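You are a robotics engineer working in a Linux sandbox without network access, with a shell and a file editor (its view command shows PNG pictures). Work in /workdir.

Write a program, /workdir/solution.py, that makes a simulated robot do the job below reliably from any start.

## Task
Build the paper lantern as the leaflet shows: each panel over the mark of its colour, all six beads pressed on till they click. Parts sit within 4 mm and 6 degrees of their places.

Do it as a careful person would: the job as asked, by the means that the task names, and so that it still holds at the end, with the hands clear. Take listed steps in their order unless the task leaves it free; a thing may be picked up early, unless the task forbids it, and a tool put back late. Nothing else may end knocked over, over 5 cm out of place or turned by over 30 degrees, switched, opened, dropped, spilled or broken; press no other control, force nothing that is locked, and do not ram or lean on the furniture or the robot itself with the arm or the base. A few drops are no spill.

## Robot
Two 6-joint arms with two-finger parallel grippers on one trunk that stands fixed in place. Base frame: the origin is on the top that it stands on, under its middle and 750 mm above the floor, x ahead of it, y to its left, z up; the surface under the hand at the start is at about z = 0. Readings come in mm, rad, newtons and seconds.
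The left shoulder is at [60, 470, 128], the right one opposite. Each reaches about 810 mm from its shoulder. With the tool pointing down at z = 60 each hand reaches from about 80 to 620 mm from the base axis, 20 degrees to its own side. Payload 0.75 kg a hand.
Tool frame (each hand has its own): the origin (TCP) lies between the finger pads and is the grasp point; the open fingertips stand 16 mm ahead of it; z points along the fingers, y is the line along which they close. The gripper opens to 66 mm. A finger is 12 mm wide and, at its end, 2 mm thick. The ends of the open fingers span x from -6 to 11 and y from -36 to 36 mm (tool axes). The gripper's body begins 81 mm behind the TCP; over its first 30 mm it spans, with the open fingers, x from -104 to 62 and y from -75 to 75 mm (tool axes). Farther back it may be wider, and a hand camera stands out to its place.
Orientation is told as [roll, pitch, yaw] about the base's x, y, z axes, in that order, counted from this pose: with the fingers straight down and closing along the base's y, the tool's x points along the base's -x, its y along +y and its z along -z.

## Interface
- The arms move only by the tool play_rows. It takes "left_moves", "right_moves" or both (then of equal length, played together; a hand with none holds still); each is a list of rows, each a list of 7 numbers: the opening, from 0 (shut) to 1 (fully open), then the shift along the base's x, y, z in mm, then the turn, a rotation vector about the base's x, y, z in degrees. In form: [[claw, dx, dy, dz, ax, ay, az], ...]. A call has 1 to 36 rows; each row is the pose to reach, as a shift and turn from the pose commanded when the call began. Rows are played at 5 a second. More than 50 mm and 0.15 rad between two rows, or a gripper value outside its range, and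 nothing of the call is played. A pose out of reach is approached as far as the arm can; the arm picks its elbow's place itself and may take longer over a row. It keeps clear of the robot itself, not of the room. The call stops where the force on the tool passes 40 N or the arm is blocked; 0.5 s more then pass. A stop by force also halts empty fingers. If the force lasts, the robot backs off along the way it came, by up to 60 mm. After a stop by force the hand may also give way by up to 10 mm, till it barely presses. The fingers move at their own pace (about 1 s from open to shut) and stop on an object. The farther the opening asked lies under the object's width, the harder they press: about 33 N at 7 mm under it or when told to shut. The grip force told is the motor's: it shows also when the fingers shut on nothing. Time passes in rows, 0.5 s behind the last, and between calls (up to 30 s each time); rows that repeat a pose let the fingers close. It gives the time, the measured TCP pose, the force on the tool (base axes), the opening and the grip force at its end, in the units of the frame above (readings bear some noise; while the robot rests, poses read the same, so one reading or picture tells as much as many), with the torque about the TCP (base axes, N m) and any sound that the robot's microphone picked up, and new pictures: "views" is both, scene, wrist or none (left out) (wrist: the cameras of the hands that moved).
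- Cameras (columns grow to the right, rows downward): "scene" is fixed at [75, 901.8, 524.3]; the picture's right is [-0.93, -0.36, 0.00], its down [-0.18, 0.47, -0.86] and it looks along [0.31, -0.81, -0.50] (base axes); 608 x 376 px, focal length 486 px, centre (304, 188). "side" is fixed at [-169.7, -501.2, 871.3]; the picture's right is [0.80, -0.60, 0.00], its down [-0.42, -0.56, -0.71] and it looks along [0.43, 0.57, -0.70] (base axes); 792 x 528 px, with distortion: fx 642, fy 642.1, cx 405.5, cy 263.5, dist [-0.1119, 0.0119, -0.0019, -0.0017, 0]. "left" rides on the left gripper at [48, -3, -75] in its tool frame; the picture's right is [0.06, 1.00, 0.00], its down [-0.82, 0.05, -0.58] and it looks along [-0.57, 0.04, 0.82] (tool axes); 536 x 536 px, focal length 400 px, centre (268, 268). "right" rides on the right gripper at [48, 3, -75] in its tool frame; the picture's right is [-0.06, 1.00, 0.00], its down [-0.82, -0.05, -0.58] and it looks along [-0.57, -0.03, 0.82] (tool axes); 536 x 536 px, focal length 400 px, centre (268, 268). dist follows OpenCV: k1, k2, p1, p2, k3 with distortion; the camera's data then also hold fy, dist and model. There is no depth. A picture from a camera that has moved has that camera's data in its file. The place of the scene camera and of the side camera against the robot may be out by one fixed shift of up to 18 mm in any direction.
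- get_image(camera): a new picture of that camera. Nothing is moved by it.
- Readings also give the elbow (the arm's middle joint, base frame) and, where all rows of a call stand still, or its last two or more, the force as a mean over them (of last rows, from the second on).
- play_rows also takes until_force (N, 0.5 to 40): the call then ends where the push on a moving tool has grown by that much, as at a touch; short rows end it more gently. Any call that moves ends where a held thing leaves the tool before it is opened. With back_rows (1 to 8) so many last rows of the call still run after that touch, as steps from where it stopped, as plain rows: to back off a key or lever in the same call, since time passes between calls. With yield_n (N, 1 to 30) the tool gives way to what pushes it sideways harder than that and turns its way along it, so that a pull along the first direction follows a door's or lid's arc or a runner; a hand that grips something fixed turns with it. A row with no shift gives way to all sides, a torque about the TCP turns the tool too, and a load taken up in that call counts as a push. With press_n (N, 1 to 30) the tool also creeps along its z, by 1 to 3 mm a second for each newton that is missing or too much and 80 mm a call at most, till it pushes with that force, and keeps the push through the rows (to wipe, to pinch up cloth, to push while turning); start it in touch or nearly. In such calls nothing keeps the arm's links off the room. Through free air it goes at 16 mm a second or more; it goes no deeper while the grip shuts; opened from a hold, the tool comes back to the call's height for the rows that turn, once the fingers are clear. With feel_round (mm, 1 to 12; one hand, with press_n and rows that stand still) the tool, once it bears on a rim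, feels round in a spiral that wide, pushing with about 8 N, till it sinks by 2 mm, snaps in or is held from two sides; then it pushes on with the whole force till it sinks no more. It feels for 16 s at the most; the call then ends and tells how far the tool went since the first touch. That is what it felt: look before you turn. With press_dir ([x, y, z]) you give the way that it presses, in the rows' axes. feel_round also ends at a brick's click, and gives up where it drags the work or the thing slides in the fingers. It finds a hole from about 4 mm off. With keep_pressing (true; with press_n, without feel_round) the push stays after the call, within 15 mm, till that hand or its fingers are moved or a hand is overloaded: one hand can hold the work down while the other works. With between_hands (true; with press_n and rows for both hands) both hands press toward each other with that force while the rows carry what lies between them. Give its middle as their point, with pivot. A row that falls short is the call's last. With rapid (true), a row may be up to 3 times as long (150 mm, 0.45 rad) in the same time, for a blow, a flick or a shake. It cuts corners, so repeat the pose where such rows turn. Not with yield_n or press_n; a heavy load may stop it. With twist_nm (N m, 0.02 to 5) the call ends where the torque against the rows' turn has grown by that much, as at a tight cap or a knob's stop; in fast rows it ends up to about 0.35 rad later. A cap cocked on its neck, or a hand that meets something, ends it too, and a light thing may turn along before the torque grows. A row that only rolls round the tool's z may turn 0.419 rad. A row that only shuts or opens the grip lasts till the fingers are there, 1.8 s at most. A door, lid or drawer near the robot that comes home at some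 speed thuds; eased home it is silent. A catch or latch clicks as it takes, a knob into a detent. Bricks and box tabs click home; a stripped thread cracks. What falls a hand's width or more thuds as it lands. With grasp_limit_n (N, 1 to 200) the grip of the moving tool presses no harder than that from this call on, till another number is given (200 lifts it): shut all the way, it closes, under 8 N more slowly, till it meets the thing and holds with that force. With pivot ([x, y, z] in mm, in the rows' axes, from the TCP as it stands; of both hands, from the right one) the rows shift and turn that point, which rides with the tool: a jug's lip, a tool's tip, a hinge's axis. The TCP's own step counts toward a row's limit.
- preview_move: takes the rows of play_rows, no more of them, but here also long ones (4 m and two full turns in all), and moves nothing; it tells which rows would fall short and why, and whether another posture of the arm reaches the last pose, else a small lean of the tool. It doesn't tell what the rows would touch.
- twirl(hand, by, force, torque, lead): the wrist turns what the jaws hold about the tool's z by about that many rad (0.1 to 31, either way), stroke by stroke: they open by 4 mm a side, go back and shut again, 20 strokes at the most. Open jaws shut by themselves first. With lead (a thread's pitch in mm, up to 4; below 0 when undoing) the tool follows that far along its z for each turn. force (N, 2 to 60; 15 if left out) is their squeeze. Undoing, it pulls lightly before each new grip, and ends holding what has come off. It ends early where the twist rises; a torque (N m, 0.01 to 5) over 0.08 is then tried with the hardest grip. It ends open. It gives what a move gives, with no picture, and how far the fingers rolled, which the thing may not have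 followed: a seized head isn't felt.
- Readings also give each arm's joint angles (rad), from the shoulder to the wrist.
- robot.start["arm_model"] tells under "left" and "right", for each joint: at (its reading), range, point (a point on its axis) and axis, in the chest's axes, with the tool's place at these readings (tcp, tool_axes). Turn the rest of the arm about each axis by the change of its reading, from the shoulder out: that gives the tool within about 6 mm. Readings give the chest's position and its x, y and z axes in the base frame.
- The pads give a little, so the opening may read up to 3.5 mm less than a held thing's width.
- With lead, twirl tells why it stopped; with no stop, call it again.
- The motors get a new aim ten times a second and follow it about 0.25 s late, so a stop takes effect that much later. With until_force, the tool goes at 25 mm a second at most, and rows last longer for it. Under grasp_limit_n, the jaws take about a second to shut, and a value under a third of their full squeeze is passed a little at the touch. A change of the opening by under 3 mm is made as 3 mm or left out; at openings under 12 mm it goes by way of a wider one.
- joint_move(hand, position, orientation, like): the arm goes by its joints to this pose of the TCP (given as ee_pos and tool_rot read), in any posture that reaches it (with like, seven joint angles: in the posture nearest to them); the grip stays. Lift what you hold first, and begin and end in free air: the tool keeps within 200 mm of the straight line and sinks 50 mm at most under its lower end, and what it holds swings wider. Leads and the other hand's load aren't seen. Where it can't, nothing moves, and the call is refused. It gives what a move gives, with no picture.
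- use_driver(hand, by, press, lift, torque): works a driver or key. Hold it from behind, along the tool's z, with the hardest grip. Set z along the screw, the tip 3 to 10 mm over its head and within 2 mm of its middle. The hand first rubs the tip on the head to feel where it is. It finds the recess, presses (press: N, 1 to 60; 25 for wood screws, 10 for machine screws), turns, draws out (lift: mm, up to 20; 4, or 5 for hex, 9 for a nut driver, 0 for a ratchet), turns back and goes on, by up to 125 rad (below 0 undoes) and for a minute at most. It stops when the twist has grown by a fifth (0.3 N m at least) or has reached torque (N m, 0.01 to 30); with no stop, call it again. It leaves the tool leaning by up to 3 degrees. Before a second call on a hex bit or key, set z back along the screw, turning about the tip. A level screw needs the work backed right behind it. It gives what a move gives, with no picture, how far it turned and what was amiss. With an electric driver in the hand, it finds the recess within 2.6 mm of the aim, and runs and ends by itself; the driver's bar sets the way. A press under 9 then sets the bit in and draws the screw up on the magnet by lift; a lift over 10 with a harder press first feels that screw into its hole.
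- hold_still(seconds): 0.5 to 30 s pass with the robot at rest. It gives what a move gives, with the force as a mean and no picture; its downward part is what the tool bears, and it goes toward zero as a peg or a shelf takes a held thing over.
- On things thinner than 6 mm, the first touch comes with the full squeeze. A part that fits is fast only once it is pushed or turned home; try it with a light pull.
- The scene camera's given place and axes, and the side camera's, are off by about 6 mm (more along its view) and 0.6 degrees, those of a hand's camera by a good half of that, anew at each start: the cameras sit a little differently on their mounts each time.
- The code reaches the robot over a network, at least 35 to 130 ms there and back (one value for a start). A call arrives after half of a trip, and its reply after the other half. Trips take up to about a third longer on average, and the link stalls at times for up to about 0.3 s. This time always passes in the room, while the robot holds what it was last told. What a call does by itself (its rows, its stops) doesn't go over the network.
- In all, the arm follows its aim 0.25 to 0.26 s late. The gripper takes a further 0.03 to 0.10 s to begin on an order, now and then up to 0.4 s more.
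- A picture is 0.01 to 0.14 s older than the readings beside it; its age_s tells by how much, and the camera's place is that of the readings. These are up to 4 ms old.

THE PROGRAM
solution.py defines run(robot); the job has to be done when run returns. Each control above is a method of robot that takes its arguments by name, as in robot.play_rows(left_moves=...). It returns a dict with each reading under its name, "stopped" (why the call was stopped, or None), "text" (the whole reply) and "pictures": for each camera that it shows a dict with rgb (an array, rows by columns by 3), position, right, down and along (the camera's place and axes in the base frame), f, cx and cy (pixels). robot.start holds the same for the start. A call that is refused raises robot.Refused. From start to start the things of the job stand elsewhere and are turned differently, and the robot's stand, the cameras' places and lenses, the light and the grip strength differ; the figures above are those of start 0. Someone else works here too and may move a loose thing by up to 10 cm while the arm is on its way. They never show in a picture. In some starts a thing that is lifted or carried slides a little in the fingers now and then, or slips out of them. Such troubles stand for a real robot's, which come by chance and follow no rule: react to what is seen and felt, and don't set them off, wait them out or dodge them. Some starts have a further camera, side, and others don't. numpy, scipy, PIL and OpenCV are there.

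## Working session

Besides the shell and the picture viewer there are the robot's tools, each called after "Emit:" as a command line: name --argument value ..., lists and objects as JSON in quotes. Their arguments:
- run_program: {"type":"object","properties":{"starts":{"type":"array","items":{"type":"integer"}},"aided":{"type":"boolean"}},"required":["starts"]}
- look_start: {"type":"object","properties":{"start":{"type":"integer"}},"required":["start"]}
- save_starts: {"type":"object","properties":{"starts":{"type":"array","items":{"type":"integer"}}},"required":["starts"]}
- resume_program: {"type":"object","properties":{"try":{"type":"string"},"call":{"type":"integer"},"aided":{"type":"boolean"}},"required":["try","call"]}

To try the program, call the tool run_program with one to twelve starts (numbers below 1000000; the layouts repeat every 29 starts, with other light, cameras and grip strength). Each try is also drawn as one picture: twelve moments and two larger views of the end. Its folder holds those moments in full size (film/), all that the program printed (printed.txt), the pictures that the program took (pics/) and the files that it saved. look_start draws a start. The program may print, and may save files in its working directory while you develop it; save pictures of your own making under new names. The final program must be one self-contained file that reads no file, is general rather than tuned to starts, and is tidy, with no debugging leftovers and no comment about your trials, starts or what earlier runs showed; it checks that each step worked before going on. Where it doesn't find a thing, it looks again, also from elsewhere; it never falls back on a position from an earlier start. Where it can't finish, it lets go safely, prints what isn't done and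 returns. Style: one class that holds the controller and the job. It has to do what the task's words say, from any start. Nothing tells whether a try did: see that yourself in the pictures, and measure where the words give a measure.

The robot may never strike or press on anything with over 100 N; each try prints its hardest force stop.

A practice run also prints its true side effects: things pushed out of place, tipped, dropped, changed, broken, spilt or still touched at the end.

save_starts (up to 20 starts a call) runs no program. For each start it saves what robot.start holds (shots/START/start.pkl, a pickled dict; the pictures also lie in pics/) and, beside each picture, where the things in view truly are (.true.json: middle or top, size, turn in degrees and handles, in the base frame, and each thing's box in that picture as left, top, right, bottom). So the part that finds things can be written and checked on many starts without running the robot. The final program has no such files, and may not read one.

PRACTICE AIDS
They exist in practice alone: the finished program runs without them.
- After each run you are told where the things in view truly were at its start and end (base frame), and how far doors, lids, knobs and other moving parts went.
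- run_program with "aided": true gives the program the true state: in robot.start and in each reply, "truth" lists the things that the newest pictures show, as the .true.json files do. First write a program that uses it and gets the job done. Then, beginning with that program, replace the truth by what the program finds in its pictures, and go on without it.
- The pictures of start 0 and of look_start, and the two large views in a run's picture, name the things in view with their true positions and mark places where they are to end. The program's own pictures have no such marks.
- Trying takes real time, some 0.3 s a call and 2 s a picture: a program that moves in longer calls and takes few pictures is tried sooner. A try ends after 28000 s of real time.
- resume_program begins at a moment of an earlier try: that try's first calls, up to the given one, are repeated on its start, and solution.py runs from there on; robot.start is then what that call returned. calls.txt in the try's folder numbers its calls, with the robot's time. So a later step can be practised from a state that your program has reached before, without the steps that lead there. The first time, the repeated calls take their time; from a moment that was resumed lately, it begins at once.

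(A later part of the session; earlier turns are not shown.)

```bash
cd /workdir && sed -n 1440,1800p solution.py
```

```text
        for look in ((380, 0, 12), (270, 0, 5), (270, 60, 20, 40), (270, -50, 25, -30), (270, -60, 15, 40),
                     (280, 10, 40)):
            if any(self.sight_roof(view, middle) for view in self.see(arm, middle + ROOF_THICK * UP, look)):
                middle, seen = self.roof.frame[:3, 3], seen + 1
        if seen < 3:
            raise RuntimeError("roof not found")

    def survey_panels(self):
        """Finds the panels that stand in their racks; if some are missing, it looks from further places."""
        self.forget(self.loose("panel"))
        self.floors["right"] = 175.0
        self.park(self.right)
        for shift in ((0, 0, 0), (-40, 60, 0), (-40, -60, 0)):
            middle = self.beside_base(428, -290) + shift + BOARD_TOP * UP
            views = self.see(self.right, middle + 140 * UP, (250, 0, 25), (250, -45, 30), (250, 40, 30), (200, 0, 10))
            for frame, colour in find_panels(views, middle, (100, 140)):
                known = self.loose("panel") + self.seated("panel")
                if sum(panel.colour == colour for panel in known) < 2 and all(apart(frame, panel.frame) > 35
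                                                                              for panel in known):
                    panel = self.add_part("panel", frame, colour)
                    panel.frame = self.fit(panel, views, None, (4, 2), (0.03, 0.03, 0.1, 4, 4, 1)).frame
                    self.forget([rack for rack in self.loose("rack") if apart(rack.frame, frame) < 30])
                    self.add_part("rack", frame)
            if len(self.loose("panel") + self.seated("panel")) == 6:
                break
        self.park(self.right)
        self.floors["right"] = 30.0
        for colour in dict.fromkeys(self.colours):
            known = sum(panel.colour == colour for panel in self.loose("panel") + self.seated("panel"))
            if known < 2 and self.search_fallen("panel", colour) and known < 1:
                self.search_fallen("panel", colour)

    def search_fallen(self, kind, colour=None):
        """Searches the table for a post or a panel that does not stand, first where something last fell."""
        part = self.new_part(kind, np.eye(4), colour)
        places = sorted(map(np.array, itertools.product((170, 400), (-200, 0, 250, 500), [30])),
                        key=lambda place: np.linalg.norm(place - self.fell))
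        for place in places:
            arm = self.left if place[1] > 0 else self.right
            views = [with_evidence(view, part, self.parts)
                     for view in self.see(arm, place, (420, 0, 15), (420, 40, 30))]
            frame, share = fallen_pose(views, part, place, (170, 170, 25), self.random)
            found = share > 0.25 and self.identify_fallen(arm, part, frame[:3, 3])
            self.park(arm)
            if found:
                self.parts.append(part)
                return True
        return False

    def identify_fallen(self, arm, part, spot):
        """Looks closely for how a post or a panel lies at the spot; False if none is there."""
        views = [with_evidence(view, part, self.parts)
                 for view in self.see(arm, spot, (320, 0, 10), (320, -50, 35), (320, 50, 35))]
        frame, share = fallen_pose(views, part, spot, (50, 50, 30), self.random)
        steps = [(turn, 0) for turn in (0, -0.15, 0.15)] + [(0, shift) for shift in (-8, 8)]
        starts = [frame @ pose(rotation((flip + turn, 0, 0))) @ pose(None, (shift - KINDS[part.kind].middle) * UP)
                  for turn, shift in steps for flip in (0, np.pi)]
        fit = max((self.fit(part, views, start, (12, 8, 5, 3, 2), (0.2, 0.2, 0.2, 9, 9, 9)) for start in starts),
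                  key=lambda fit: fit.share * min(fit.good / 150, 1) + 0.15 * ends_shown(views, part, fit.frame))
        part.frame = raised(fit.frame, max(0, -apply(fit.frame, np.vstack(part.shape))[:, 2].min()))
        if part.kind == "post":
            part.frame = pointing(part.frame[:3, 2], part.frame[:3, 3])
        return share > 0.25 and fit.share > 0.38 and fit.good > 70

    # ------------------------------------------------------------ choosing grasps

    def fitness(self, arm, frames, part):
        """How good these poses of the open hand are: their room, of which the body wants more than the
        fingertips, less a little for a twisted wrist. They are given the last first. Also gives the postures
        on the way down to the lowest."""
        room, path, spread = np.inf, [None], part.pinch.spread
        wanted = np.r_[np.clip(-hand_balls(round(spread))[:, 2] / 10, 0, 8), np.full(8, 8)]
        for frame in frames:
            q = self.posture(arm, frame, path[-1]) if frame[2, 2] < -0.2 else None
            if q is None:
                return -np.inf, None
            balls = self.balls(arm, q, spread, False)
            room = np.minimum(room, np.minimum(self.room(arm, balls, (part,)), self.leeway(balls)))
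            if (room < np.maximum(wanted / 2, 1)).any():
                return -np.inf, None
            path.append(q)
        lowest = np.argmin([frame[2, 3] for frame in frames])
        return -3 * np.log(np.exp((wanted - room) / 3).sum() + 0.02) - abs(q[3]) - abs(q[5]), path[:lowest:-1]

    def ranked(self, arm, part, options, poses, least=-np.inf):
        """Yields the fitness and the option for those whose poses the hand can take, the best first.

        Those that the robot only just allows come last."""
        rated = sorted(((*self.fitness(arm, poses(option), part), option) for option in options),
                       key=lambda item: -item[0])
        tight = []
        for score, path, option in rated:
            if score > least and self.allowed(arm, path, part.pinch.spread, 2):
                if self.allowed(arm, path, part.pinch.spread, 8):
                    yield score, option
                else:
                    tight.append((score + POOR, option))
        yield from tight

    def best_seat(self, arm, part, hold, seats):
        """The fitness and the pose of the best of these seats for a part that is held so."""
        above = KINDS[part.kind].above
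        rises = np.linspace(0, above, int(above / 20) + 1)
        return next(self.ranked(arm, part, seats, lambda seat: [raised(seat @ inverse(hold), rise) for rise in rises]),
                    (-np.inf, None))

    def plan(self, arm, part, holds, seats):
        """The fitness and the pose, in the part's frame, of the best grasp that fits one of the seats.

        holds are pairs of a cost and the grasps that have it."""
        best_score, best = -np.inf, None
        for cost, grasps in sorted(holds, key=lambda item: item[0]):
            if 8 - cost < best_score:
                break
            grasps = self.ranked(arm, part, grasps, lambda grasp: approach(part.frame @ grasp), best_score + cost)
            for score, grasp in itertools.islice(grasps, 3):
                if score - cost < best_score:
                    break
                if seats is not None:
                    score = min(score, self.best_seat(arm, part, inverse(grasp), seats)[0])
                if score - cost > best_score:
                    best_score, best = score - cost, grasp
        return best_score, best

    # ------------------------------------------------------------ taking and placing

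    def take(self, arm, part, grasp, hover, lift):
        """Looks at the part once more, grips it and lifts it."""
        if grasp is None:
            raise RuntimeError(f"no room to take the {part.kind}")
        arm.claw = part.pinch.spread / OPENING
        over = backed(part.frame @ grasp, hover)
        path = self.route(arm, over)
        if path is None:
            self.go(arm, raised(over, 50))
        self.travel(arm, path or self.line(arm, over))
        views = [self.look(arm)]
        fit = self.locate(part, views, (0.02, 0.02, 0.01, 6, 6, 0.5))
        if not self.is_shown(part, views, fit):
            self.decoys.append(part.frame[:3, 3])
            raise RuntimeError(f"the {part.kind} is not where it was")
        part.frame = part.origin = fit.frame
        self.close_on(arm, part, part.frame @ grasp)
        self.slide(arm, raised(self.tool(arm), lift), step=10.0)

    def close_on(self, arm, part, tool):
        """Brings the open fingers around a part and grips it."""
        self.settle(arm, backed(tool, 16), tool[:3, 2], within=1.1)
        self.slide(arm, tool, step=3.0, touching=True)
        arrived = not self.reply["stopped"] and apart(self.tool(arm), tool) < part.pinch.play
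        if not arrived or abs(self.grip(arm, 0) + 1.5 - part.pinch.width) > min(4.5, part.pinch.width / 2):
            self.grip(arm, part.pinch.spread)
            self.slide(arm, backed(tool, 45))
            raise RuntimeError(f"the fingers missed the {part.kind}")
        miss = apply(inverse(tool), self.tool(arm)[:3, 3])
        arm.held, arm.pinch, arm.hold = part, part.pinch, shifted(inverse(tool) @ part.frame, -miss * (1, 0, 1))

    def check_hold(self, arm, views):
        """Measures how the part sits in the fingers, between which it may have turned or slid down."""
        part, first, fits = arm.held, arm.held.frame, []
        for sunk, again in itertools.product((0, 7, 14, 21), (False, True)):
            part.frame = fits[-1].frame if again else raised(first, -sunk)
            fits.append(self.locate(part, views, (0.03, 0.06, 0.03, 4, 1, 4), backed(self.tool(arm), -12)))
            if fits[-1].share > 0.42:
                break
        part.frame = max(fits, key=lambda fit: fit.good * (1 - apart(fit.frame, first) / 100)).frame
        arm.hold = inverse(self.tool(arm)) @ part.frame

    def register(self, view, least):
        """How far the lantern lies in this view from where it is thought to be; None if too little of it fits."""
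        landmark, slack = (self.seated("roof") or [self.base])[0], (1e-4, 1e-4, 0.01, 3, 3, 0.7)
        pixels = view["f"] / apart(view["cam"], landmark.frame)
        fit = self.fit(landmark, [view], None, (max(4 * pixels, 5), max(2 * pixels, 3), 3, 2), slack)
        if fit.share < 0.35:
            fit = max(fit, self.locate(landmark, [view], slack), key=lambda fit: fit.good)
        if fit.looked > 35 and fit.share < least:
            return None
        return fit.frame @ inverse(landmark.frame) if fit.good > 20 else np.eye(4)

    def aligned(self, views):
        """Those views that show the lantern, with their cameras placed by it."""
        shifts = [self.register(view, 0.18) for view in views]
        return [{**view, "cam": inverse(shift) @ view["cam"]}
                for view, shift in zip(views, shifts) if shift is not None]

    def aim(self, arm, *looks):
        """Measures where the lantern and the held part are, with these looks of the other hand too."""
        target = raised(arm.held.frame, -70 if arm.held is self.roof else 0)[:3, 3]
        others, own = self.see(self.other(arm), target, *looks), self.look(arm)
        shift = self.register(own, 0.28)
        if shift is None:
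            self.doubted = True
            raise RuntimeError("the lantern is not where it was")
        self.move_lantern(shift @ self.base.frame)
        self.check_hold(arm, [own] + self.aligned(others))

    def lower(self, arm, seat):
        """Lowers what is held to its seat; False if it catches."""
        tool, engage = seat @ inverse(arm.hold), KINDS[arm.held.kind].engage
        self.settle(arm, raised(tool, engage + 4), -UP, arm.hold[:3, 3], within=0.8)
        for height in sorted({max(engage - 8, -1.5), -1.5}, reverse=True):
            moved = self.slide(arm, raised(tool, height), step=5.0, touching=True)
            if not moved or arm.held.frame[2, 3] - seat[2, 3] > max(height, 0) + 4:
                self.slide(arm, raised(tool, engage + 15))
                return False
        return True

    def put(self, arm, seats, *looks):
        """Sets what is held on the best of these seats on the base, and gives that seat.

        Where it catches, it is tried a little to each side."""
        part, kind = arm.held, KINDS[arm.held.kind]
        seat = self.best_seat(arm, part, arm.hold, self.on_base(seats))[1]
        if seat is None:
            raise RuntimeError(f"no room to place the {part.kind}")
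        self.go(arm, raised(seat @ inverse(arm.hold), kind.above))
        if kind.above > kind.engage + 40:
            self.slide(arm, raised(seat @ inverse(arm.hold), kind.engage + 25))
        seat = inverse(self.base.frame) @ seat
        for attempt in range(6):
            self.aim(arm, *looks)
            if self.lower(arm, shifted(self.base.frame @ seat, 1.2 * (attempt > 0) * level(0.8 * np.pi * attempt))):
                return seat
        self.slide(arm, raised(self.base.frame @ seat @ inverse(arm.hold), kind.above))
        raise RuntimeError(f"the {part.kind} does not go on")

    def push(self, arm, force, width=None):
        """Presses down with the fingertips with this force, sets the fingers to the width if given, and lets up."""
        tool, jacobian, _ = self.chain(arm, arm.q + arm.offsets)
        jacobian = lever(apply(tool, FINGERTIP), tool[:3, 3]) @ jacobian
        torque = jacobian[3:].T @ (0.04 * level(self.bearing(arm, tool[:3, 3])) - UP)
        rest = arm.q + arm.sag
        self.send(arm, [rest + torque * force * share / STIFFNESS + np.sign(torque.round()) * BAND * min(1, 3 * share)
                        for share in (0.2, 0.4, 0.6, 0.8, 1, 1, 1)])
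        if width:
            self.grip(arm, width)
        self.send(arm, self.swing(arm, arm.command, rest, 10.0) + [rest])
        arm.lead = np.zeros(6)

    def release(self, arm, way):
        """Opens the fingers and draws them off what they held."""
        tool, arm.held = self.tool(arm), None
        if arm.opening < arm.pinch.spread - 3:
            self.grip(arm, arm.pinch.spread)
        self.slide(arm, shifted(tool, way))

    def leave(self, arm, seat):
        """Lets go of a part that is on its seat."""
        part = arm.held
        part.seat, part.frame = seat, self.base.frame @ seat
        if part.kind == "bead":
            self.let_bead_go(arm)
        self.release(arm, max(55, KINDS[part.kind].above) * UP)
        self.verify(arm, part)

    def let_bead_go(self, arm):
        """Opens the fingers while they press down, until the bead stays behind when they rise."""
        bead, arm.held = arm.held, None
        for _ in range(4):
            self.push(arm, 12, 24)
            self.grip(arm, 30)
            tool, search = self.tool(arm), ((16, 10, 6, 3, 2), (0.01, 0.01, 0.01, 4, 4, 0.3))
            frame = self.fit(bead, [self.look(arm)], None, *search).frame
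            self.slide(arm, raised(tool, 12), step=5.0)
            view = self.look(arm)
            stayed, came = (self.fit(bead, [view], shift @ frame, *search).share
                            for shift in (np.eye(4), self.tool(arm) @ inverse(tool)))
            if stayed > came:
                return
            self.slide(arm, tool, step=5.0, touching=True)
            self.grip(arm, 0)
        self.push(arm, 20, 40)

    def verify(self, arm, part):
        """Looks whether a part is on its seat, if need be from two more sides."""
        views = [self.look(arm)]
        for looks in ((), ((220, -45, 35), (220, 45, 35))):
            views += self.aligned(self.see(arm, apply(part.frame, SHAPES[part.kind][-1][:, 2].max() * UP), *looks))
            fit = self.locate(part, views, (0.02, 0.02, 0.02, 3, 3, 2))
            if fit.share > 0.3 and apart(fit.frame, part.frame) < 5:
                return
        self.lose(part)
        raise RuntimeError(f"the {part.kind} is not on its seat")

    # ------------------------------------------------------------ parts that lie awkwardly

    def spare_seats(self, part, lying):
        """Poses for a part at the clearest place on the board; lying, it can be stood up from there."""
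        places = apply(self.board.frame, list(itertools.product(range(-125, 126, 25), range(-80, 81, 20), [BOARD_TOP])))
        room = np.min([distance(other.shape, other.frame, places + 12 * UP) for other in self.parts
                       if other is not part and other is not self.board], 0)
        reach = np.linalg.norm(places[:, :2] - self.shoulder(self.left)[:2], axis=1)
        place, kind = places[np.argmax(np.minimum(room, 70) - np.abs(reach - 320) / 6)], KINDS[part.kind]
        if not lying:
            return [yawed(turn, place) for turn in ALL_ROUND]
        tipped = pose(rotation((0, np.pi / 2, 0)), (-kind.middle, 0, kind.width / 2))
        again = round_grasp(kind.middle, 50, -1 if part.kind == "post" else 4)
        seats = [seat for seat in (yawed(turn, place) @ tipped for turn in ALL_ROUND)
                 if self.room(self.left, placed_balls(SKINS[part.kind], seat), (part, self.board)).min() > 4]
        seats = self.ranked(self.left, part, seats, lambda seat: approach(seat @ again))
        askew = np.radians(tilt_of(part.frame) - 90) * (part.kind == "bead" and abs(tilt_of(part.frame) - 90) < 25)
        as_it_lies = pose(rotation((0, askew, 0)), kind.middle * UP) @ pose(None, -kind.middle * UP)
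        return [seat @ as_it_lies @ yawed(roll) for _, seat in itertools.islice(seats, 6) for roll in ALL_ROUND]

    def set_down(self, arm, seats):
        """Puts what is held down in one of these poses and lets go; a little higher if the fingers want room."""
        part = arm.held
        for lift in (0, 2, 4, 7):
            seat = self.best_seat(arm, part, arm.hold, [raised(seat, lift) for seat in seats])[1]
            if seat is not None:
                break
        else:
            raise RuntimeError(f"no room to set the {part.kind} down")
        self.go(arm, raised(seat @ inverse(arm.hold), 35))
        self.check_hold(arm, [self.look(arm)])
        tool = seat @ inverse(arm.hold)
        self.settle(arm, raised(tool, 10), -UP, within=2.5)
        self.slide(arm, raised(tool, -2), step=4.0, touching=True)
        part.frame = raised(seat, -lift)
        self.release(arm, 37 * UP)

    def put_back(self, arm):
        """Sets what is held down where it was taken from or at a clear place on the board."""
        part, seats = arm.held, [arm.held.origin]
        if self.board and part is not self.roof:
            lean = pose(rotation((0, 1.0 * (part.kind in ("post", "panel")), 0)))
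            seats += [seat @ lean for seat in self.spare_seats(part, False)]
        self.set_down(arm, seats)

    def rearrange(self, part):
        """Moves a part to a clear place: upright if it can stand and be stood up at once, else lying."""
        middle, depth = KINDS[part.kind].middle, 10 if part.kind == "candle" else 3.5
        across = [(abs(lean) / 20, all_round(round_grasp(middle, lean, depth))) for lean in range(-130, 131, 10)]
        ways = [(across, True)] if part.kind == "post" else [(across, False), (across, True)]
        if part.kind == "bead":
            as_upright = inverse(part.frame) @ pose(None, apply(part.frame, middle * UP) - middle * UP)
            anyhow = [(abs(lean) / 20 + cost,
                       [as_upright @ grasp for grasp in all_round(round_grasp(middle, lean, depth, off), 5)])
                      for lean in range(-50, 51, 10) for off in (FINGERTIP[0], 0)
                      for cost, depth in ((1, 3), (3, 1.5), (7, -0.5), (14, -2.5))]
            ways += [(anyhow, lying) for lying in (False, True) if lying or tilt_of(part.frame) < 25]
        plans = []
        for holds, lying in ways:
            if all(plan[0] < POOR for plan in plans):
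                seats = self.spare_seats(part, lying)
                plans.append((*self.plan(self.left, part, holds, seats), seats))
        _, grasp, seats = max(plans, key=lambda plan: plan[0])
        self.take(self.left, part, grasp, 45, 35)
        self.set_down(self.left, seats)

    def take_upright(self, part, holds, seats, hover):
        """Takes a bead or the candle for one of the seats, after rearranging it if need be."""
        for _ in range(5):
            if not self.identify(part):
                raise RuntimeError(f"the {part.kind} is not where it was")
            score, grasp = self.plan(self.left, part, holds, seats) if tilt_of(part.frame) < 25 else (-np.inf, None)
            if score > POOR or (grasp is not None and self.failures % 2):
                return self.take(self.left, part, grasp, hover, 35)
            self.rearrange(part)
        raise RuntimeError(f"the {part.kind} does not stand up")
```

```bash
cd /workdir && sed -n 1800,2150p solution.py
```

```text
    def take_fallen_post(self, post, seats):
        """Takes a lying post slantwise and with the fingertips well down, after turning it round if need be."""
        for survey in (self.survey_board, self.survey_roof, self.survey_panels):
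            survey()
        holds = [(16 - depth + (lean - height) / 20, all_round(round_grasp(height, lean, depth, 0)))
                 for lean in (30, 45, 60, 72) for depth in (10, 6, 3, 1, -1) for height in (130, 105)]
        for _ in range(2):
            grasp = self.plan(self.left, post, holds, seats)[1]
            if grasp is not None:
                return self.take(self.left, post, backed(grasp, -2), 60, 45)
            self.rearrange(post)
        raise RuntimeError("no room to take the post")

    # ------------------------------------------------------------ the steps

    def on_base(self, seats):
        return [self.base.frame @ seat for seat in seats]

    def vacant(self, kind, places):
        """Of these places on the base, the one without such a part that is farthest from the left shoulder."""
        taken = [part.seat[:2, 3] for part in self.seated(kind)]
        places = [place for place in places if all(np.linalg.norm(place[:2] - spot) > 25 for spot in taken)]
        return max(places, key=lambda place: np.linalg.norm(apply(self.base.frame, place) - self.shoulder(self.left)))

    def find(self, kind, survey, colour=None):
        """The loose part of a kind that is nearest to the base, or another after a failure; looks if none is known."""
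        for look in (False, True):
            if look:
                survey()
            parts = [part for part in self.loose(kind) if part.colour == colour]
            if parts:
                parts.sort(key=lambda part: (part.faint,
                                             apart(part.frame, self.base.frame) * (1 + tilt_of(part.frame) / 45)))
                return parts[self.failures // 2 % len(parts)]
        raise RuntimeError(f"no {kind} found")

    def set_post(self):
        arm = self.left
        hole = self.vacant("post", [POST_CIRCLE * level(k * np.pi / 3) + HOLE_FLOOR * UP for k in range(6)])
        seats = [yawed(turn, hole) for turn in ALL_ROUND]
        if not arm.held:
            post = self.find("post", self.survey_posts)
            if tilt_of(post.frame) > 15:
                self.take_fallen_post(post, self.on_base(seats))
            else:
                holds = [(lean / 2, all_round(round_grasp(136, lean, 16))) for lean in (0, 10, 20)]
                self.take(arm, post, self.plan(arm, post, holds, self.on_base(seats))[1], 60, 45)
        looks = [(300, 0, 55)] if tilt_of(arm.hold) < 155 else []
        self.leave(arm, self.put(arm, seats, *looks))
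        if looks:
            self.park(self.right)

    def set_candle(self):
        arm = self.left
        seats = [yawed(turn, BASE_TOP * UP) for turn in np.radians(np.arange(0, 360, 5))]
        if not arm.held:
            holds = [(cost, all_round(round_grasp(46, lean, 16, 0))) for cost, lean in enumerate((22, 30, -15))]
            self.take_upright(self.find("candle", self.survey_board), holds, self.on_base(seats), 60)
        self.leave(arm, self.put(arm, seats))
        self.fetch_beads()

    def fetch_beads(self):
        """Moves beads that lie between the lantern and the arm's foot, while no roof is in the hand's way yet."""
        ends = [self.base.frame[:2, 3], self.shoulder(self.left)[:2]]
        for bead in self.loose("bead"):
            if cdist([bead.frame[:2, 3]], ends).sum() < 400 and self.identify(bead) and tilt_of(bead.frame) > 25:
                self.rearrange(bead)

    def set_roof(self):
        seats = [yawed(k * np.pi / 3, (HOLE_FLOOR + POST_SHOULDER) * UP) for k in range(6)]
        if not self.left.held and not self.right.held:
            self.park(self.left)
            self.survey_roof()
            self.survey_panels()
            holds = [(lean / 4, all_round(round_grasp(37, lean, 16, 0))) for lean in range(0, 70, 10)]
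            plans = [(*self.plan(arm, self.roof, holds, self.on_base(seats)), arm) for arm in self.arms]
            _, grasp, arm = max(plans, key=lambda plan: plan[0])
            self.take(arm, self.roof, grasp, 70, 40)
        arm = self.left if self.left.held else self.right
        self.leave(arm, self.put(arm, seats, (350, -20, 55), (350, 25, 55)))
        self.park(self.right)
        views = self.see(self.left, self.roof.frame[:3, 3], (230, -40, 25), (230, 40, 25))
        fit = self.fit(self.roof, views, None, (7, 4, 2), (0.05, 0.05, 0.02, 3, 3, 9))
        self.roof.seat, self.roof.frame = inverse(self.base.frame) @ fit.frame, fit.frame

    def set_bead(self):
        arm = self.left
        pin = self.vacant("bead", [apply(self.roof.seat, POST_CIRCLE * level(k * np.pi / 3) + ROOF_THICK * UP)
                                   for k in range(6)])
        seats = [yawed(turn, pin) for turn in ALL_ROUND]
        if not arm.held:
            holds = [(abs(lean) / 4, all_round(round_grasp(5, lean, 0), 5)) for lean in (0, 10, 20, -10, -20)]
            self.take_upright(self.find("bead", self.survey_board), holds, self.on_base(seats), 45)
        wanted = self.clicks + 1
        seat, bead = self.put(arm, seats), arm.held
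        self.press_home(arm, (14, 20, 26, 32), wanted)
        self.leave(arm, seat)
        if self.clicks < wanted:
            self.thumb(bead, (22, 32))
        if len(self.seated("bead")) == 6:
            self.press_beads()

    def press_home(self, arm, forces, wanted):
        """Presses harder and harder till so many beads have clicked."""
        for force in forces:
            if self.clicks < wanted:
                self.push(arm, force)

    def thumb(self, bead, forces):
        """Presses on top of a bead with the shut fingertips."""
        arm, wanted = self.left, self.clicks + 1
        holds = [(lean / 4, all_round(round_grasp(19, lean, 0))) for lean in (0, 10, 20)]
        touch = self.plan(arm, bead, holds, None)[1]
        if touch is None:
            raise RuntimeError("no room to press the bead")
        arm.claw = KINDS["bead"].spread / OPENING
        self.go(arm, raised(bead.frame @ touch, 40))
        tool = self.locate(bead, [self.look(arm)], (0.01, 0.01, 0.01, 4, 4, 1)).frame @ touch
        self.grip(arm, 0)
        self.settle(arm, raised(tool, 6), -UP, 16 * UP)
        self.slide(arm, raised(tool, -1), step=3.0, touching=True)
        self.press_home(arm, forces, wanted)
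        self.slide(arm, raised(tool, 40))
        self.grip(arm, KINDS["bead"].spread)

    def press_beads(self):
        """Presses on one bead after the other till all have clicked."""
        for forces, bead in itertools.product(((22, 32), (38, 46)), self.seated("bead")):
            if self.clicks < 6:
                self.thumb(bead, forces)
        if self.clicks < 6:
            raise RuntimeError("a bead does not click")

    def set_panel(self):
        colour = ("red", "yellow", "green")[len(self.seated("panel")) // 2]
        place = self.vacant("panel", [SLOT_APOTHEM * level(side_angle(side)) for side in range(6)
                                      if self.colours[side] == colour])
        if not self.left.held and not self.right.held:
            self.park(self.left)
            self.take_panel(colour)
        if self.left.held and (self.left.pinch is not KINDS["panel"] or self.left.hold[2, 2] > -0.85
                               or self.failures % 3 == 2):
            self.hand_over(self.left, EDGE, [grasp for _, grasps in self.edge_holds() for grasp in grasps])
        if self.right.held:
            self.hand_over(self.right, KINDS["panel"], [self.tab_grasp(offset, 15, 0.0, 1) for offset in (12, 15, 4)])
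        self.insert_panel(np.arctan2(place[1], place[0]))

    # ------------------------------------------------------------ panels

    @staticmethod
    def tab_grasp(offset, lean, roll, depth):
        """A hand on a panel's tab, this far along it and leaning out over the nearer end."""
        return backed(tool_pose((0, offset, 143), -np.sign(offset) * np.pi / 2, np.radians(lean), roll), 16 - depth)

    @staticmethod
    def edge_holds():
        """Costs and grasps on a long edge of a panel."""
        return [(16 + abs(lean - 90) / 10 + abs(height - 70) / 10,
                 [backed(tool_pose((0, -12, height), np.pi / 2, np.radians(lean), roll), 16) for roll in (np.pi, 0)])
                for height in (70, 45, 95) for lean in (90, 110, 70, 130, 50)]

    @staticmethod
    def wide_holds(cost, heights, depths, leans):
        """Costs and grasps across a panel's width, with the fingertips so deep beyond its middle."""
        return [(cost - depth + abs(lean - 90) / 10,
                 [backed(tool_pose(height * UP, 0, np.radians(lean), roll), 16 - depth)
                  for height in heights for roll in (0, np.pi)]) for depth in depths for lean in leans]

    def take_panel(self, colour):
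        """Takes a panel of this colour: by a corner of its tab or, if it has fallen, wherever there is room."""
        self.find("panel", self.survey_panels, colour)
        ways = ((KINDS["panel"], [(abs(lean - 50), [self.tab_grasp(-21, lean, np.pi, 11)]) for lean in (50, 58, 44)]),
                (EDGE, self.edge_holds()), (TAB_ENDS, self.wide_holds(24, [150], (8, 4, 0), range(45, 136, 15))),
                (SIDES, self.wide_holds(30, (115, 70, 25), (7, 3, 1), range(60, 121, 15))))
        panels, plans = [panel for panel in self.loose("panel") if panel.colour == colour], []
        for panel, turn, arm, (pinch, holds) in itertools.product(panels, (0, np.pi), self.arms, ways):
            if pinch is KINDS["panel"] or tilt_of(panel.frame) > 12:
                frame, panel.frame, panel.pinch = panel.frame, panel.frame @ yawed(turn), pinch
                score, grasp = self.plan(arm, panel, holds, None)
                luck = self.random.normal(0, 4) * (self.failures > 1)
                plans.append((score - 15 * (arm is self.left) + luck, grasp, arm, panel, panel.frame, pinch))
                panel.frame = frame
        _, grasp, arm, panel, panel.frame, panel.pinch = max(plans, key=lambda plan: plan[0])
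        self.take(arm, panel, grasp, 50, 45)

    def meeting_pose(self, giver, grasp):
        """The panel's pose at which both hands have most room, the other one with this grasp; or None."""
        taker, other, best, best_score = self.other(giver), inverse(giver.hold), None, 10.0
        across = unit(grasp[:3, 2] - other[:3, 2]) * np.sign(self.shoulder(giver)[1])
        up = -unit(grasp[:3, 2] + other[:3, 2])
        between = pose([np.cross(across, up), across, up]) @ pose(None, -(grasp[:3, 3] + other[:3, 3]) / 2)
        for x, y, z, turn, roll in itertools.product((150, 200, 250), (-110, -60, -10, 40), (300, 340),
                                                     (-0.4, -0.2, 0, 0.2, 0.4), (0.3, 0, -0.3)):
            frame = yawed(turn, (x, y, z)) @ pose(rotation((roll, 0, 0))) @ between
            postures = [self.posture(giver, frame @ other, spare=2.0), self.posture(taker, frame @ grasp, spare=2.0)]
            if all(q is not None for q in postures):
                room = min(self.clearances(giver, postures[0]).min(),
                           self.room(taker, self.balls(taker, postures[1])).min(), 35)
                score = room + 10 * min(q[2] for q in postures) - 5 * sum(abs(q[3]) for q in postures)
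                if score > best_score:
                    best, best_score = frame, score
        return best

    def hand_over(self, giver, pinch, grasps):
        """Passes the panel to the other hand, which takes it with the first of these grasps that has room."""
        taker, panel = self.other(giver), giver.held
        self.park(taker)

        def room(option):
            grasp, hold = option
            theirs = placed_balls(hand_balls(round(giver.pinch.spread)), inverse(hold))
            ours = np.vstack([placed_balls(hand_balls(round(pinch.spread)), backed(grasp, back))
                              for back in (0, 25, 55)])
            return min((cdist(ours[:, :3], theirs[:, :3]) - ours[:, 3:] - theirs[:, 3]).min(), 3)

        options = [(grasp, giver.hold @ yawed(turn)) for grasp in grasps for turn in (0, np.pi)]
        for grasp, giver.hold in sorted((option for option in options if room(option) > -2), key=room, reverse=True):
            frame = self.meeting_pose(giver, grasp)
            if frame is not None:
                break
        else:
            raise RuntimeError("no room to pass the panel over")
        self.go(giver, frame @ inverse(giver.hold))
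        taker.claw, panel.pinch, views = pinch.spread / OPENING, pinch, []
        for beside in ((0, 55 * (-1) ** self.failures, -105), (0, 0, -55)):
            self.go(taker, panel.frame @ grasp @ pose(None, beside))
            views.append(self.look(taker))
        fit = self.locate(panel, views, (0.03, 0.05, 0.03, 4, 4, 4), backed(self.tool(giver), -12))
        if fit.share < 0.3:
            raise RuntimeError(f"the {taker.name} camera does not see the panel")
        giver.hold, panel.frame = inverse(self.tool(giver)) @ fit.frame, fit.frame
        self.close_on(taker, panel, fit.frame @ grasp)
        self.release(giver, -60 * self.tool(giver)[:3, 2])
        self.grip(giver, OPENING)

    def way_in(self, angle, flip, lean):
        """A panel's poses from over a slot to its seat, leaning out of its plane at first.

        One corner goes in first and is drawn against its end of the slot, which leaves room for the other."""
        slot = (self.roof.frame @ yawed(angle - np.round(yaw_of(self.roof.seat) * 3 / np.pi) * np.pi / 3)
                @ yawed(flip, (SLOT_APOTHEM, 0, ROOF_THICK)))
        return [slot @ pose(rotation((0, np.radians(lean) * max(1 - depth / 90, 0), 0)))
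                @ pose(rotation((-np.radians(tip), 0, 0)), (0, along, -depth))
                for depth, along, tip in ((-44, -6, 12), (-24, -6, 12), (-14, -3, 12), (-2, 3, 12), (2.5, 4.5, 4),
                                          (9, 4, 3), (17, 1, 1), (40, 0, 0), (65, 0, 0), (90, 0, 0), (120, 0, 0),
                                          (137, 0, 0))]

    def glide(self, arm, frames, step):
        """Takes what is held through these poses, in touch with things; False if it stays behind."""
        path = [arm.q]
        for frame in frames:
            path += self.line(arm, frame @ inverse(arm.hold), path[-1], step) or path[-1:]
        return self.follow(arm, path[1:], touching=True) and arm.held.frame[2, 3] - frames[-1][2, 3] < 4.5

    def insert_panel(self, angle):
        """Slides the panel down through the roof's slot at this angle into the base's."""
        arm, panel = self.left, self.left.held
        scores = {(flip, lean): self.fitness(arm, [frame @ inverse(arm.hold) for frame in way[:1] + way[6:-1]],
                                             panel)[0] - abs(lean) / 3
                  for flip in (0, np.pi) for lean in range(-16, 17, 4) for way in [self.way_in(angle, flip, lean)]}
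        manner = max(scores, key=scores.get)
        self.go(arm, self.way_in(angle, *manner)[0] @ inverse(arm.hold))
        for _ in range(3):
            self.slide(arm, self.way_in(angle, *manner)[1] @ inverse(arm.hold))
            self.aim(arm, (300, 35, 62), (300, -20, 62))
            way = self.way_in(angle, *manner)
            self.settle(arm, way[2] @ inverse(arm.hold), unit((way[3] - way[2])[:3, 3]), arm.hold[:3, 3], within=0.8)
            if self.glide(arm, way[3:7], 2.5):
                break
        else:
            self.slide(arm, way[0] @ inverse(arm.hold))
            raise RuntimeError("the panel does not enter the roof")
        self.glide(arm, way[7:-1], 10.0)
        pivot = way[-1] @ pose(None, 137 * UP)
        for across, along in itertools.product((0, 2.5, -2.5), (-1, 1.5, -3.5, 4, -6)):
            swing = pivot @ pose(rotation((along / 128, -across / 128, 0))) @ inverse(pivot)
            if self.glide(arm, [swing @ way[-2], swing @ way[-1]], 5.0):
                return self.leave(arm, inverse(self.base.frame) @ way[-1])
            self.glide(arm, [swing @ way[-2]], 5.0)
        self.glide(arm, way[-3::-1], 10.0)
        raise RuntimeError("the panel does not enter the base")

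    # ------------------------------------------------------------ the job

    def missing(self):
        """The steps of the leaflet that are not done yet, in their order."""
        steps = (("post", 6, self.set_post), ("candle", 1, self.set_candle), ("roof", 1, self.set_roof),
                 ("bead", 6, self.set_bead), ("panel", 6, self.set_panel))
        return ([(kind, step) for kind, count, step in steps if len(self.seated(kind)) < count]
                + [("click", self.press_beads)] * (self.clicks < 6))

    def rise(self, arm):
        """Raises the hand straight up if that gives it room; False if not."""
        path = self.line(arm, raised(self.tool(arm), 60)) or self.line(arm, raised(self.tool(arm), 30)) or []
        rooms = [self.clearances(arm, q)[0] for q in [arm.q] + path]
        least = min(rooms[0], 10)
        return bool(path) and rooms[-1] > least and min(rooms) > least - 5 and self.follow(arm, path)

    def recover(self, kind):
        """After a failed step: raises the hands, and doubts where the parts of that kind and the base are."""
        for arm in self.arms:
            self.send(arm, [arm.command])
            if self.clearances(arm, arm.q).min() < 50 and not self.rise(arm) and not arm.held:
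                self.park(arm)
            if not arm.held and arm.claw < 1:
                self.grip(arm, OPENING)
        held = self.left.held
        if held and (held.kind != kind or (kind in ("bead", "candle") and self.failures % 2 == 0)):
            self.put_back(self.left)
        if not self.left.held and not self.right.held:
            self.forget([part for part in self.loose(kind) if part is not self.roof])
        if self.calibrated and (self.doubted or self.failures == 3):
            self.find_lantern()

    def finish(self):
        """Sets down what a hand still holds, clears the hands and tells what is not done."""
        for arm in self.arms:
            try:
                if arm.held:
                    self.put_back(arm)
                self.park(arm)
            except self.troubles as trouble:
                self.report(trouble)
        undone = [f"the {kind}" + "s" * (kind not in ("candle", "roof")) for kind, _ in self.missing()]
        print("Not done: " + ", ".join(undone) if undone else "The lantern is built.")

    def build(self):
        while self.missing() and self.failures < 8:
            kind, step = self.missing()[0]
            try:
                if self.failures:
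                    self.recover(kind)
                if not self.calibrated:
                    self.start_up()
                    self.survey_base()
                step()
                self.failures = 0
            except self.troubles as trouble:
                self.report(trouble)
        self.finish()

    def report(self, trouble):
        """Counts a failed step and tells of it."""
        self.failures += 1
        print(f"At {self.reply['time']:.0f} s: {trouble}")


def run(robot):
    LanternBuilder(robot).build()
```

```bash
cd /workdir && ls runs/085_start331; cat runs/085_start331/calls.txt | awk 'NR>600' | cut -c1-170 | head -150; cat devrun.py | head -120
```

```text
calls.txt
film
film.png
pics
printed.txt
solution.py
601 735.4 s preview_move
602 735.4 s preview_move
603 735.5 s preview_move
604 735.6 s preview_move
605 736.2 s preview_move
606 736.2 s preview_move
607 736.8 s preview_move
608 737.4 s preview_move
609 737.5 s preview_move
610 737.5 s preview_move
611 737.6 s preview_move
612 737.7 s preview_move
613 737.7 s preview_move
614 737.8 s preview_move
615 737.8 s preview_move
616 737.9 s preview_move
617 737.9 s preview_move
618 738.0 s preview_move
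619 738.0 s preview_move
620 738.1 s preview_move
621 738.9 s preview_move
622 740.1 s preview_move
623 740.1 s preview_move
624 740.2 s preview_move
625 740.3 s preview_move
626 740.3 s preview_move
627 740.4 s preview_move
628 740.4 s preview_move
629 740.5 s preview_move
630 740.5 s preview_move
631 741.0 s preview_move
632 744.9 s preview_move
633 745.0 s preview_move
634 745.0 s preview_move
635 745.1 s preview_move
636 745.1 s preview_move
637 745.2 s preview_move
638 745.3 s preview_move
639 745.3 s preview_move
640 745.4 s preview_move
641 746.0 s preview_move
642 746.1 s preview_move
643 746.2 s preview_move
644 746.2 s preview_move
645 746.3 s preview_move
646 746.3 s preview_move
647 746.4 s preview_move
648 746.4 s preview_move
649 746.5 s preview_move
650 746.5 s preview_move
651 746.6 s preview_move
652 746.7 s preview_move
653 746.7 s preview_move
654 748.2 s preview_move
655 748.3 s preview_move
656 748.3 s preview_move
657 748.4 s preview_move
658 748.5 s preview_move
659 748.5 s preview_move
660 748.6 s preview_move
661 748.6 s preview_move
662 748.7 s preview_move
663 749.3 s preview_move
664 749.4 s preview_move
665 749.5 s preview_move
666 749.5 s preview_move
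667 749.5 s preview_move
668 749.6 s preview_move
669 749.7 s preview_move
670 749.7 s preview_move
671 749.8 s preview_move
672 749.8 s preview_move
673 749.9 s preview_move
674 750.1 s preview_move
675 750.2 s preview_move
676 750.2 s preview_move
677 752.6 s preview_move
678 752.6 s preview_move
679 752.7 s preview_move
680 752.8 s preview_move
681 769.7 s play_rows
682 769.8 s get_image
683 771.5 s play_rows
684 773.1 s play_rows
685 775.0 s play_rows
686 776.4 s play_rows
687 778.0 s play_rows
688 778.7 s preview_move
689 778.8 s preview_move
690 778.8 s preview_move
691 779.1 s preview_move
692 779.2 s preview_move
693 779.3 s preview_move
694 779.7 s preview_move
695 779.8 s preview_move
696 780.1 s preview_move
697 780.4 s preview_move
698 780.5 s preview_move
699 780.9 s preview_move
700 788.7 s play_rows
701 790.2 s play_rows
702 790.3 s get_image
703 791.3 s play_rows
704 793.1 s play_rows
705 793.9 s play_rows
706 794.6 s play_rows
707 796.6 s play_rows
708 797.4 s play_rows
709 797.5 s preview_move
710 797.6 s preview_move
711 797.7 s preview_move
712 797.8 s preview_move
713 798.5 s play_rows
714 799.3 s play_rows
715 806.1 s play_rows
716 807.1 s play_rows
717 810.1 s play_rows
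718 810.2 s get_image
719 812.9 s play_rows
720 813.7 s play_rows
721 814.5 s play_rows
722 814.5 s preview_move
723 814.6 s preview_move
724 814.7 s preview_move
725 814.7 s preview_move
726 815.5 s play_rows
727 816.2 s play_rows
728 817.0 s play_rows
729 817.8 s play_rows
730 817.9 s preview_move
731 817.9 s preview_move
732 818.0 s preview_move
733 818.1 s preview_move
734 818.9 s play_rows
735 819.6 s play_rows
736 819.7 s preview_move
737 819.8 s preview_move
738 819.9 s preview_move
739 820.0 s preview_move
740 820.9 s play_rows
"""dev wrapper: logging + checkpoints"""
import sys, pickle, numpy as np, time, traceback, shutil
import lantern
from lantern import *
np.set_printoptions(suppress=True,linewidth=170,precision=2)
def repinch(p): return next((q for q in [*KINDS.values(),EDGE,TAB_ENDS,SIDES] if p is not None and q.width==p.width and q.spread==p.spread),p)
class Spy:
    def __init__(s,r): s._r=r; s.start=r.start; s.Refused=r.Refused; s.calls=0; s.truth=r.start.get('truth'); s.events=[]
    def __getattr__(s,n):
        f=getattr(s._r,n)
        def g(**k):
            s.calls+=1; o=f(**k)
            if o.get('truth'): s.truth=o['truth']
            extra=[l for l in o['text'].split('\n') if not l.startswith(('left_','right_','time','chest','taken','pictures')) and 'joints allow' not in l]
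            extra=[l for l in extra if not l.startswith('stops so far')]
            if n=='preview_move' and 'fall short' in o['text']: s.say('PRV',s.calls,len(list(k.values())[0]),o['text'][21:110].replace('\n',' '))
            if n!='preview_move' and (o.get('stopped') or extra): s.events.append((s.calls,o.get('stopped'),extra)); s.say('EVT',s.calls,o.get('time'),o.get('stopped'),extra)
            return o
        return g
    def say(s,*a):
        with open('dbg.txt','a') as f: print(*a,file=f)
class Dev(LanternBuilder):
    def __init__(s,robot,state=None):
        shutil.copy('/workdir/lantern.py','lantern_used.py')
        r=Spy(robot); s.views=[]
        if state is None and robot.start['time']>0:
            import glob,os
            for f in sorted(glob.glob('/workdir/runs/*/*.pkl'),reverse=True):
                if os.path.basename(f) in('views.pkl','log.pkl') or f<'/workdir/runs/014': continue
                d=pickle.load(open(f,'rb'))['reply']
                if abs(d['time']-robot.start['time'])<1.2 and np.allclose(d['left_ee_pos'],robot.start['left_ee_pos'],atol=2.5) and np.allclose(d['right_ee_pos'],robot.start['right_ee_pos'],atol=2.5): state=f[14:]; break
            assert state,'no checkpoint'
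        if state is None: super().__init__(r)
        else:
            s.__dict__.update(pickle.load(open('/workdir/runs/'+state,'rb'))); s.robot=r; r.calls=s.calls0; s.views=[]; s.read(robot.start)
            s.random=np.random.default_rng(0); s.clicks=s.__dict__.get('clicks',len(s.seated('bead'))); s.failures=s.__dict__.get('failures',0); s.doubted=False; s.decoys=s.__dict__.get("decoys",[]); s.colours=s.colours and tuple(s.colours)
            for p in s.parts: p.shape=SHAPES[p.kind]; p.origin=getattr(p,"origin",p.frame); p.faint=getattr(p,"faint",False); p.pinch=repinch(getattr(p,"pinch",KINDS.get(p.kind)))
            for a in s.arms: a.pinch=repinch(getattr(a,"pinch",a.held and a.held.pinch))
            s.fell=s.__dict__.get("fell",np.zeros(3)); s.troubles=(RuntimeError,ValueError,cv2.error,robot.Refused)
    def note(s,*a): s.robot.say(f"[{s.robot.calls} t{s.reply['time']:.0f} v{len(s.views)}]",*[np.round(x,2) if isinstance(x,(float,np.ndarray,np.floating)) else x for x in a])
    def look(s,arm):
        v=super().look(arm); w=dict(v); w['arm']=None; w['hand']=arm.name; w['soft']=None; w['free']=np.packbits(v['free']); w['truth']=s.robot.truth; w['call']=s.robot.calls; w['tool']=s.tool(arm); w['opening']=arm.opening; w['parts']=[(p.kind,p.frame) for p in s.parts]; w['held']=[(a.held.kind,s.tool(a)@a.hold) for a in s.arms if a.held]; s.views.append(w); v['n']=len(s.views)-1; return v
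    quiet=False
    def fit(s,part,views,frame=None,*a,**k):
        f=super().fit(part,views,frame,*a,**k)
        if part is not None and not s.quiet:
            g=gap(part.frame,f.frame); s.note('  fit',part.kind,len(views),'share %.2f good %.0f'%(f.share,f.good),np.degrees(g[:3]).round(1),g[3:].round(1))
        return f
    def hush(s,name,*a,**k):
        q=s.quiet; s.quiet=True
        try: return getattr(LanternBuilder,name)(s,*a,**k)
        finally: s.quiet=q
    def identify(s,part,*a,**k):
        r=s.hush('identify',part,*a,**k); s.note('identify',part.kind,r,part.frame[:3,3].round(1),'tilt %.0f'%tilt_of(part.frame)); return r
    def identify_fallen(s,arm,part,spot):
        r=s.hush('identify_fallen',arm,part,spot); s.note('identify_fallen',arm.name,spot.round(),r,apply(part.frame,KINDS[part.kind].middle*UP).round(),part.frame[:3,2],[(t['centre'],t['yaw'],t.get('tilt')) for t in s.truth(part.colour or part.kind) if t.get('tilt',0)>10]); return r
    def sight_base(s,v): r=s.hush('sight_base',v); return r or bool(s.note('NO BASE'))
    def sight_roof(s,v,*a): r=s.hush('sight_roof',v,*a); return r or bool(s.note('NO ROOF'))
    def settle(s,arm,*a,**k):
        c=s.robot.calls; m=super().settle(arm,*a,**k); s.note('  settle %.2f in %d'%(m,s.robot.calls-c)); return m
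    def slide(s,arm,target,*a,**k):
        r=super().slide(arm,target,*a,**k)
        if k.get('touching'): s.note('  slide lag',(s.tool(arm)-target)[:3,3].round(1),s.reply[arm.name+'_ft_force'],'open',arm.opening)
        return r
    def glide(s,arm,tools,*a,**k):
        r=super().glide(arm,tools,*a,**k); s.note('  glide',r,(s.tool(arm)-tools[-1])[:3,3].round(1),'lag %.1f'%(arm.held.frame[2,3]-tools[-1][2,3]),s.reply[arm.name+'_ft_force'],'open',arm.opening); return r
    def push(s,arm,force,*a):
        T=[s.tool(arm)]; send=s.send; Fs=[]
        def spy(*a,**k): r=send(*a,**k); T.append(s.tool(arm)); Fs.append(s.reply[arm.name+'_ft_force']); return r
        s.send=spy
        try: super().push(arm,force,*a)
        finally: del s.send
        R=rotation(-UP*s.bearing(arm,T[0][:3,3])); d=[(R@(apply(t,FINGERTIP)-apply(T[0],FINGERTIP))).round(1) for t in T]
        s.note('  push',force,'load',d[1],(R@Fs[0]).round(),'after',d[-1],'open',arm.opening)
    def grip(s,arm,w,**k):
        r=super().grip(arm,w,**k); s.note('  grip',arm.name,w,'->',r,s.reply[arm.name+'_grasp_force']); return r
    def plan(s,arm,part,*a,**k):
        t=time.process_time(); r=super().plan(arm,part,*a,**k); r[1] is None and part.kind=='panel' or s.note('plan',arm.name,part.kind,part.frame[:3,3].round(),'score %.1f'%r[0],'lean',r[1] is not None and round(180-tilt_of(r[1])),'cpu %.1f'%(time.process_time()-t)); return r
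    def report(s,trouble): s.note('TROUBLE',trouble,where(traceback.format_exc())); print('Trouble',s.robot.calls,trouble); s.failures+=1; s.mark('t%d'%s.robot.calls); s.failures+=4*(s.failures>=4)
    def missing(s):
        n=sum(p.seat is not None for p in s.parts)
        if n!=s.__dict__.get('done',-1): s.done=n; s.mark('s%02d'%n); pickle.dump(s.views,open('views.pkl','wb'))
        return super().missing()
    def check_hold(s,arm,views):
        old=arm.hold; super().check_hold(arm,views); d=arm.hold@inverse(old)
        s.note('  hold',arm.held.kind,np.degrees(rotvec(d)).round(1),(apply(d,(0,0,12))-(0,0,12)).round(1),'open',arm.opening,'z %.1f'%inverse(arm.hold)[2,3])
    def locate(s,part,views,*a,**k):
        f=s.hush('locate',part,views,*a,**k); g=gap(part.frame,f.frame)
        s.note('  locate',sys._getframe(1).f_code.co_name,part.kind,len(views),'share %.2f good %.0f'%(f.share,f.good),np.degrees(g[:3]).round(1),g[3:].round(1)); return f
    def go(s,arm,target):
        q=s.posture(arm,target); c=[s.clearances(arm,x)[0] for x in (arm.q,q) if x is not None]
        if min(c)<2: s.note('TIGHT',sys._getframe(1).f_code.co_name,np.array(c))
        return super().go(arm,target)
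    def truth(s,name): return [t for t in s.robot.truth or [] if name in t['name']]
    def mark(s,name):
        s.calls0=s.robot.calls; s.note('CHECKPOINT',name)
        pickle.dump({k:v for k,v in s.__dict__.items() if k not in('robot','views','troubles')},open(name+'.pkl','wb'))
    def dump(s):
        s.mark('end'); pickle.dump(s.views,open('views.pkl','wb'))
def where(tb): return ' < '.join(reversed([l.split(' in ')[-1].strip()+':'+l.split('line ')[1].split(',')[0] for l in tb.split('\n') if l.startswith('  File') and 'devrun' not in l]))
def main(robot,f=lambda b:b.build(),state=None,cls=Dev):
    b=cls(robot,state)
    try: f(b)
    except Exception: tb=traceback.format_exc(); print(tb[-120:]); b.note(' < '.join(reversed([l.split(' in ')[-1].strip()+':'+l.split('line ')[1].split(',')[0] for l in tb.split('\n') if l.startswith('  File')])),tb.split('\n')[-2])
    finally: b.dump()

class Dropper(Dev):
    """practice only: lets the held part fall during a chosen move. drops = [(caller name, hand, kind, share of the move)]"""
    drops=[]
    def send(s,arm,commands):
        names=[]; f=sys._getframe(1)
        while f: names.append(f.f_code.co_name); f=f.f_back
        if Dropper.drops and arm.held and len(commands)>4 :
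            name,hand,kind,share,*least=Dropper.drops[0]
            if name in names and hand==arm.name and kind==arm.held.kind and not s.other(arm).held and len(s.seated(kind))>=sum(least):
                Dropper.drops.pop(0); held=arm.held
                super().send(arm,commands[:max(1,int(len(commands)*share))])
                s.note('LET FALL',kind,held.frame[:3,3].round(),'tilt %.0f'%tilt_of(held.frame))
                arm.held=None; s.grip(arm,arm.pinch.spread); s.grip(arm,0); arm.held=held; s.check_grip(arm)
        return super().send(arm,commands)
```

```bash
cd /workdir && ls runs/085_start331/pics | tail -22; ls runs/085_start331/film; grep -v preview_move runs/085_start331/calls.txt | awk '$1>480' | tr '\n' ';' | cut -c1-3000; echo; cat t80.py
```

```text
471_left.json
471_left.png
484_left.json
484_left.png
486_left.json
486_left.png
488_left.json
488_left.png
493_left.json
493_left.png
504_left.json
504_left.png
512_left.json
512_left.png
521_left.json
521_left.png
731_left.json
731_left.png
752_left.json
752_left.png
768_left.json
768_left.png
00_0s.png
01_40s.png
02_66s.png
03_107s.png
04_136s.png
05_199s.png
06_252s.png
07_355s.png
08_445s.png
09_624s.png
10_733s.png
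11_821s.png
681 769.7 s play_rows;682 769.8 s get_image;683 771.5 s play_rows;684 773.1 s play_rows;685 775.0 s play_rows;686 776.4 s play_rows;687 778.0 s play_rows;700 788.7 s play_rows;701 790.2 s play_rows;702 790.3 s get_image;703 791.3 s play_rows;704 793.1 s play_rows;705 793.9 s play_rows;706 794.6 s play_rows;707 796.6 s play_rows;708 797.4 s play_rows;713 798.5 s play_rows;714 799.3 s play_rows;715 806.1 s play_rows;716 807.1 s play_rows;717 810.1 s play_rows;718 810.2 s get_image;719 812.9 s play_rows;720 813.7 s play_rows;721 814.5 s play_rows;726 815.5 s play_rows;727 816.2 s play_rows;728 817.0 s play_rows;729 817.8 s play_rows;734 818.9 s play_rows;735 819.6 s play_rows;740 820.9 s play_rows;

import sys,glob,json,cv2,os,numpy as np
run=sys.argv[1]; gets=[(int(c[0]),float(c[1])) for c in map(str.split,open(f'runs/{run}/calls.txt')) if c[-1]=='get_image']
files=[f for n,f in sorted((int(os.path.basename(f).split('_')[0]),f) for f in glob.glob(f'runs/{run}/pics/*.png')) if n]
assert len(files)==len(gets)
ims=[]
for (c,t),f in zip(gets,files):
    if int(sys.argv[2])<=c<=int(sys.argv[3]):
        im=cv2.imread(f); j=json.load(open(f[:-3]+'json')); print(c,t,os.path.basename(f),j['position'],j['along'])
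        cv2.putText(im,f'{c} {t:.0f}s',(5,22),0,.8,(0,255,255),2); ims.append(cv2.resize(im,None,fx=.6,fy=.6,interpolation=cv2.INTER_AREA))
while len(ims)%4: ims.append(ims[0]*0)
cv2.imwrite('v/a.png',np.vstack([np.hstack(ims[i:i+4]) for i in range(0,len(ims),4)]))
```

```bash
cd /workdir && python3 t80.py 085_start331 440 740; grep -v preview_move runs/085_start331/calls.txt | awk '$1>330 && $1<=480' | tr '\n' ';' | sed 's/play_rows/P/g; s/get_image/I/g' | cut -c1-3000
```

```text
441 683.6 488_left.png [327.5, 257.0, 321.4] [0.4127, -0.2987, -0.8606]
446 688.1 493_left.png [183.4, 503.3, 164.5] [0.1098, 0.0439, -0.993]
457 691.6 504_left.png [167.6, 507.2, 195.9] [0.2086, -0.0303, -0.9775]
464 696.1 512_left.png [185.6, 498.9, 198.3] [0.0212, 0.1887, -0.9818]
473 700.1 521_left.png [261.8, 543.6, 171.5] [-0.3366, -0.1542, -0.9289]
682 769.8 731_left.png [219.3, 514.8, 137.8] [-0.0508, -0.0137, -0.9986]
702 790.3 752_left.png [291.9, 395.3, 142.0] [0.0805, -0.2874, -0.9544]
718 810.2 768_left.png [175.5, 329.8, 464.8] [0.5363, -0.6448, -0.5448]
338 532.8 s P;339 533.5 s P;340 535.1 s P;341 535.9 s P;343 538.4 s P;344 538.4 s I;345 540.2 s P;346 540.3 s I;349 542.6 s P;350 542.7 s I;352 544.8 s P;353 544.8 s I;354 546.8 s P;355 546.9 s I;356 548.7 s P;357 548.8 s I;358 555.0 s P;359 555.1 s I;360 558.9 s P;361 558.9 s I;362 564.9 s P;363 565.0 s I;364 575.8 s P;365 575.9 s I;366 577.6 s P;367 579.1 s P;368 581.1 s P;369 582.5 s P;370 584.1 s P;371 590.5 s P;372 590.6 s I;373 592.4 s P;374 594.0 s P;375 595.3 s P;376 596.5 s P;377 598.5 s P;378 599.8 s P;379 601.8 s P;380 603.2 s P;381 605.1 s P;382 606.7 s P;383 608.7 s P;384 610.5 s P;385 612.4 s P;386 613.8 s P;387 615.0 s P;388 616.3 s P;389 616.4 s I;390 617.8 s P;391 617.8 s I;392 619.6 s P;393 619.7 s I;396 624.4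 s P;397 624.4 s I;401 628.7 s P;402 628.7 s I;406 635.1 s P;407 635.2 s I;414 649.3 s P;415 649.4 s I;416 651.1 s P;417 652.6 s P;418 654.6 s P;419 656.0 s P;420 657.6 s P;423 662.0 s P;424 662.0 s I;425 663.8 s P;426 665.4 s P;427 666.8 s P;428 667.8 s P;429 669.8 s P;430 671.0 s P;431 673.0 s P;432 674.3 s P;433 676.3 s P;434 677.7 s P;435 678.8 s P;436 680.2 s P;437 680.2 s I;438 681.6 s P;439 681.7 s I;440 683.5 s P;441 683.6 s I;445 688.0 s P;446 688.1 s I;456 691.5 s P;457 691.6 s I;463 696.1 s P;464 696.1 s I;472 700.1 s P;473 700.1 s I;
```

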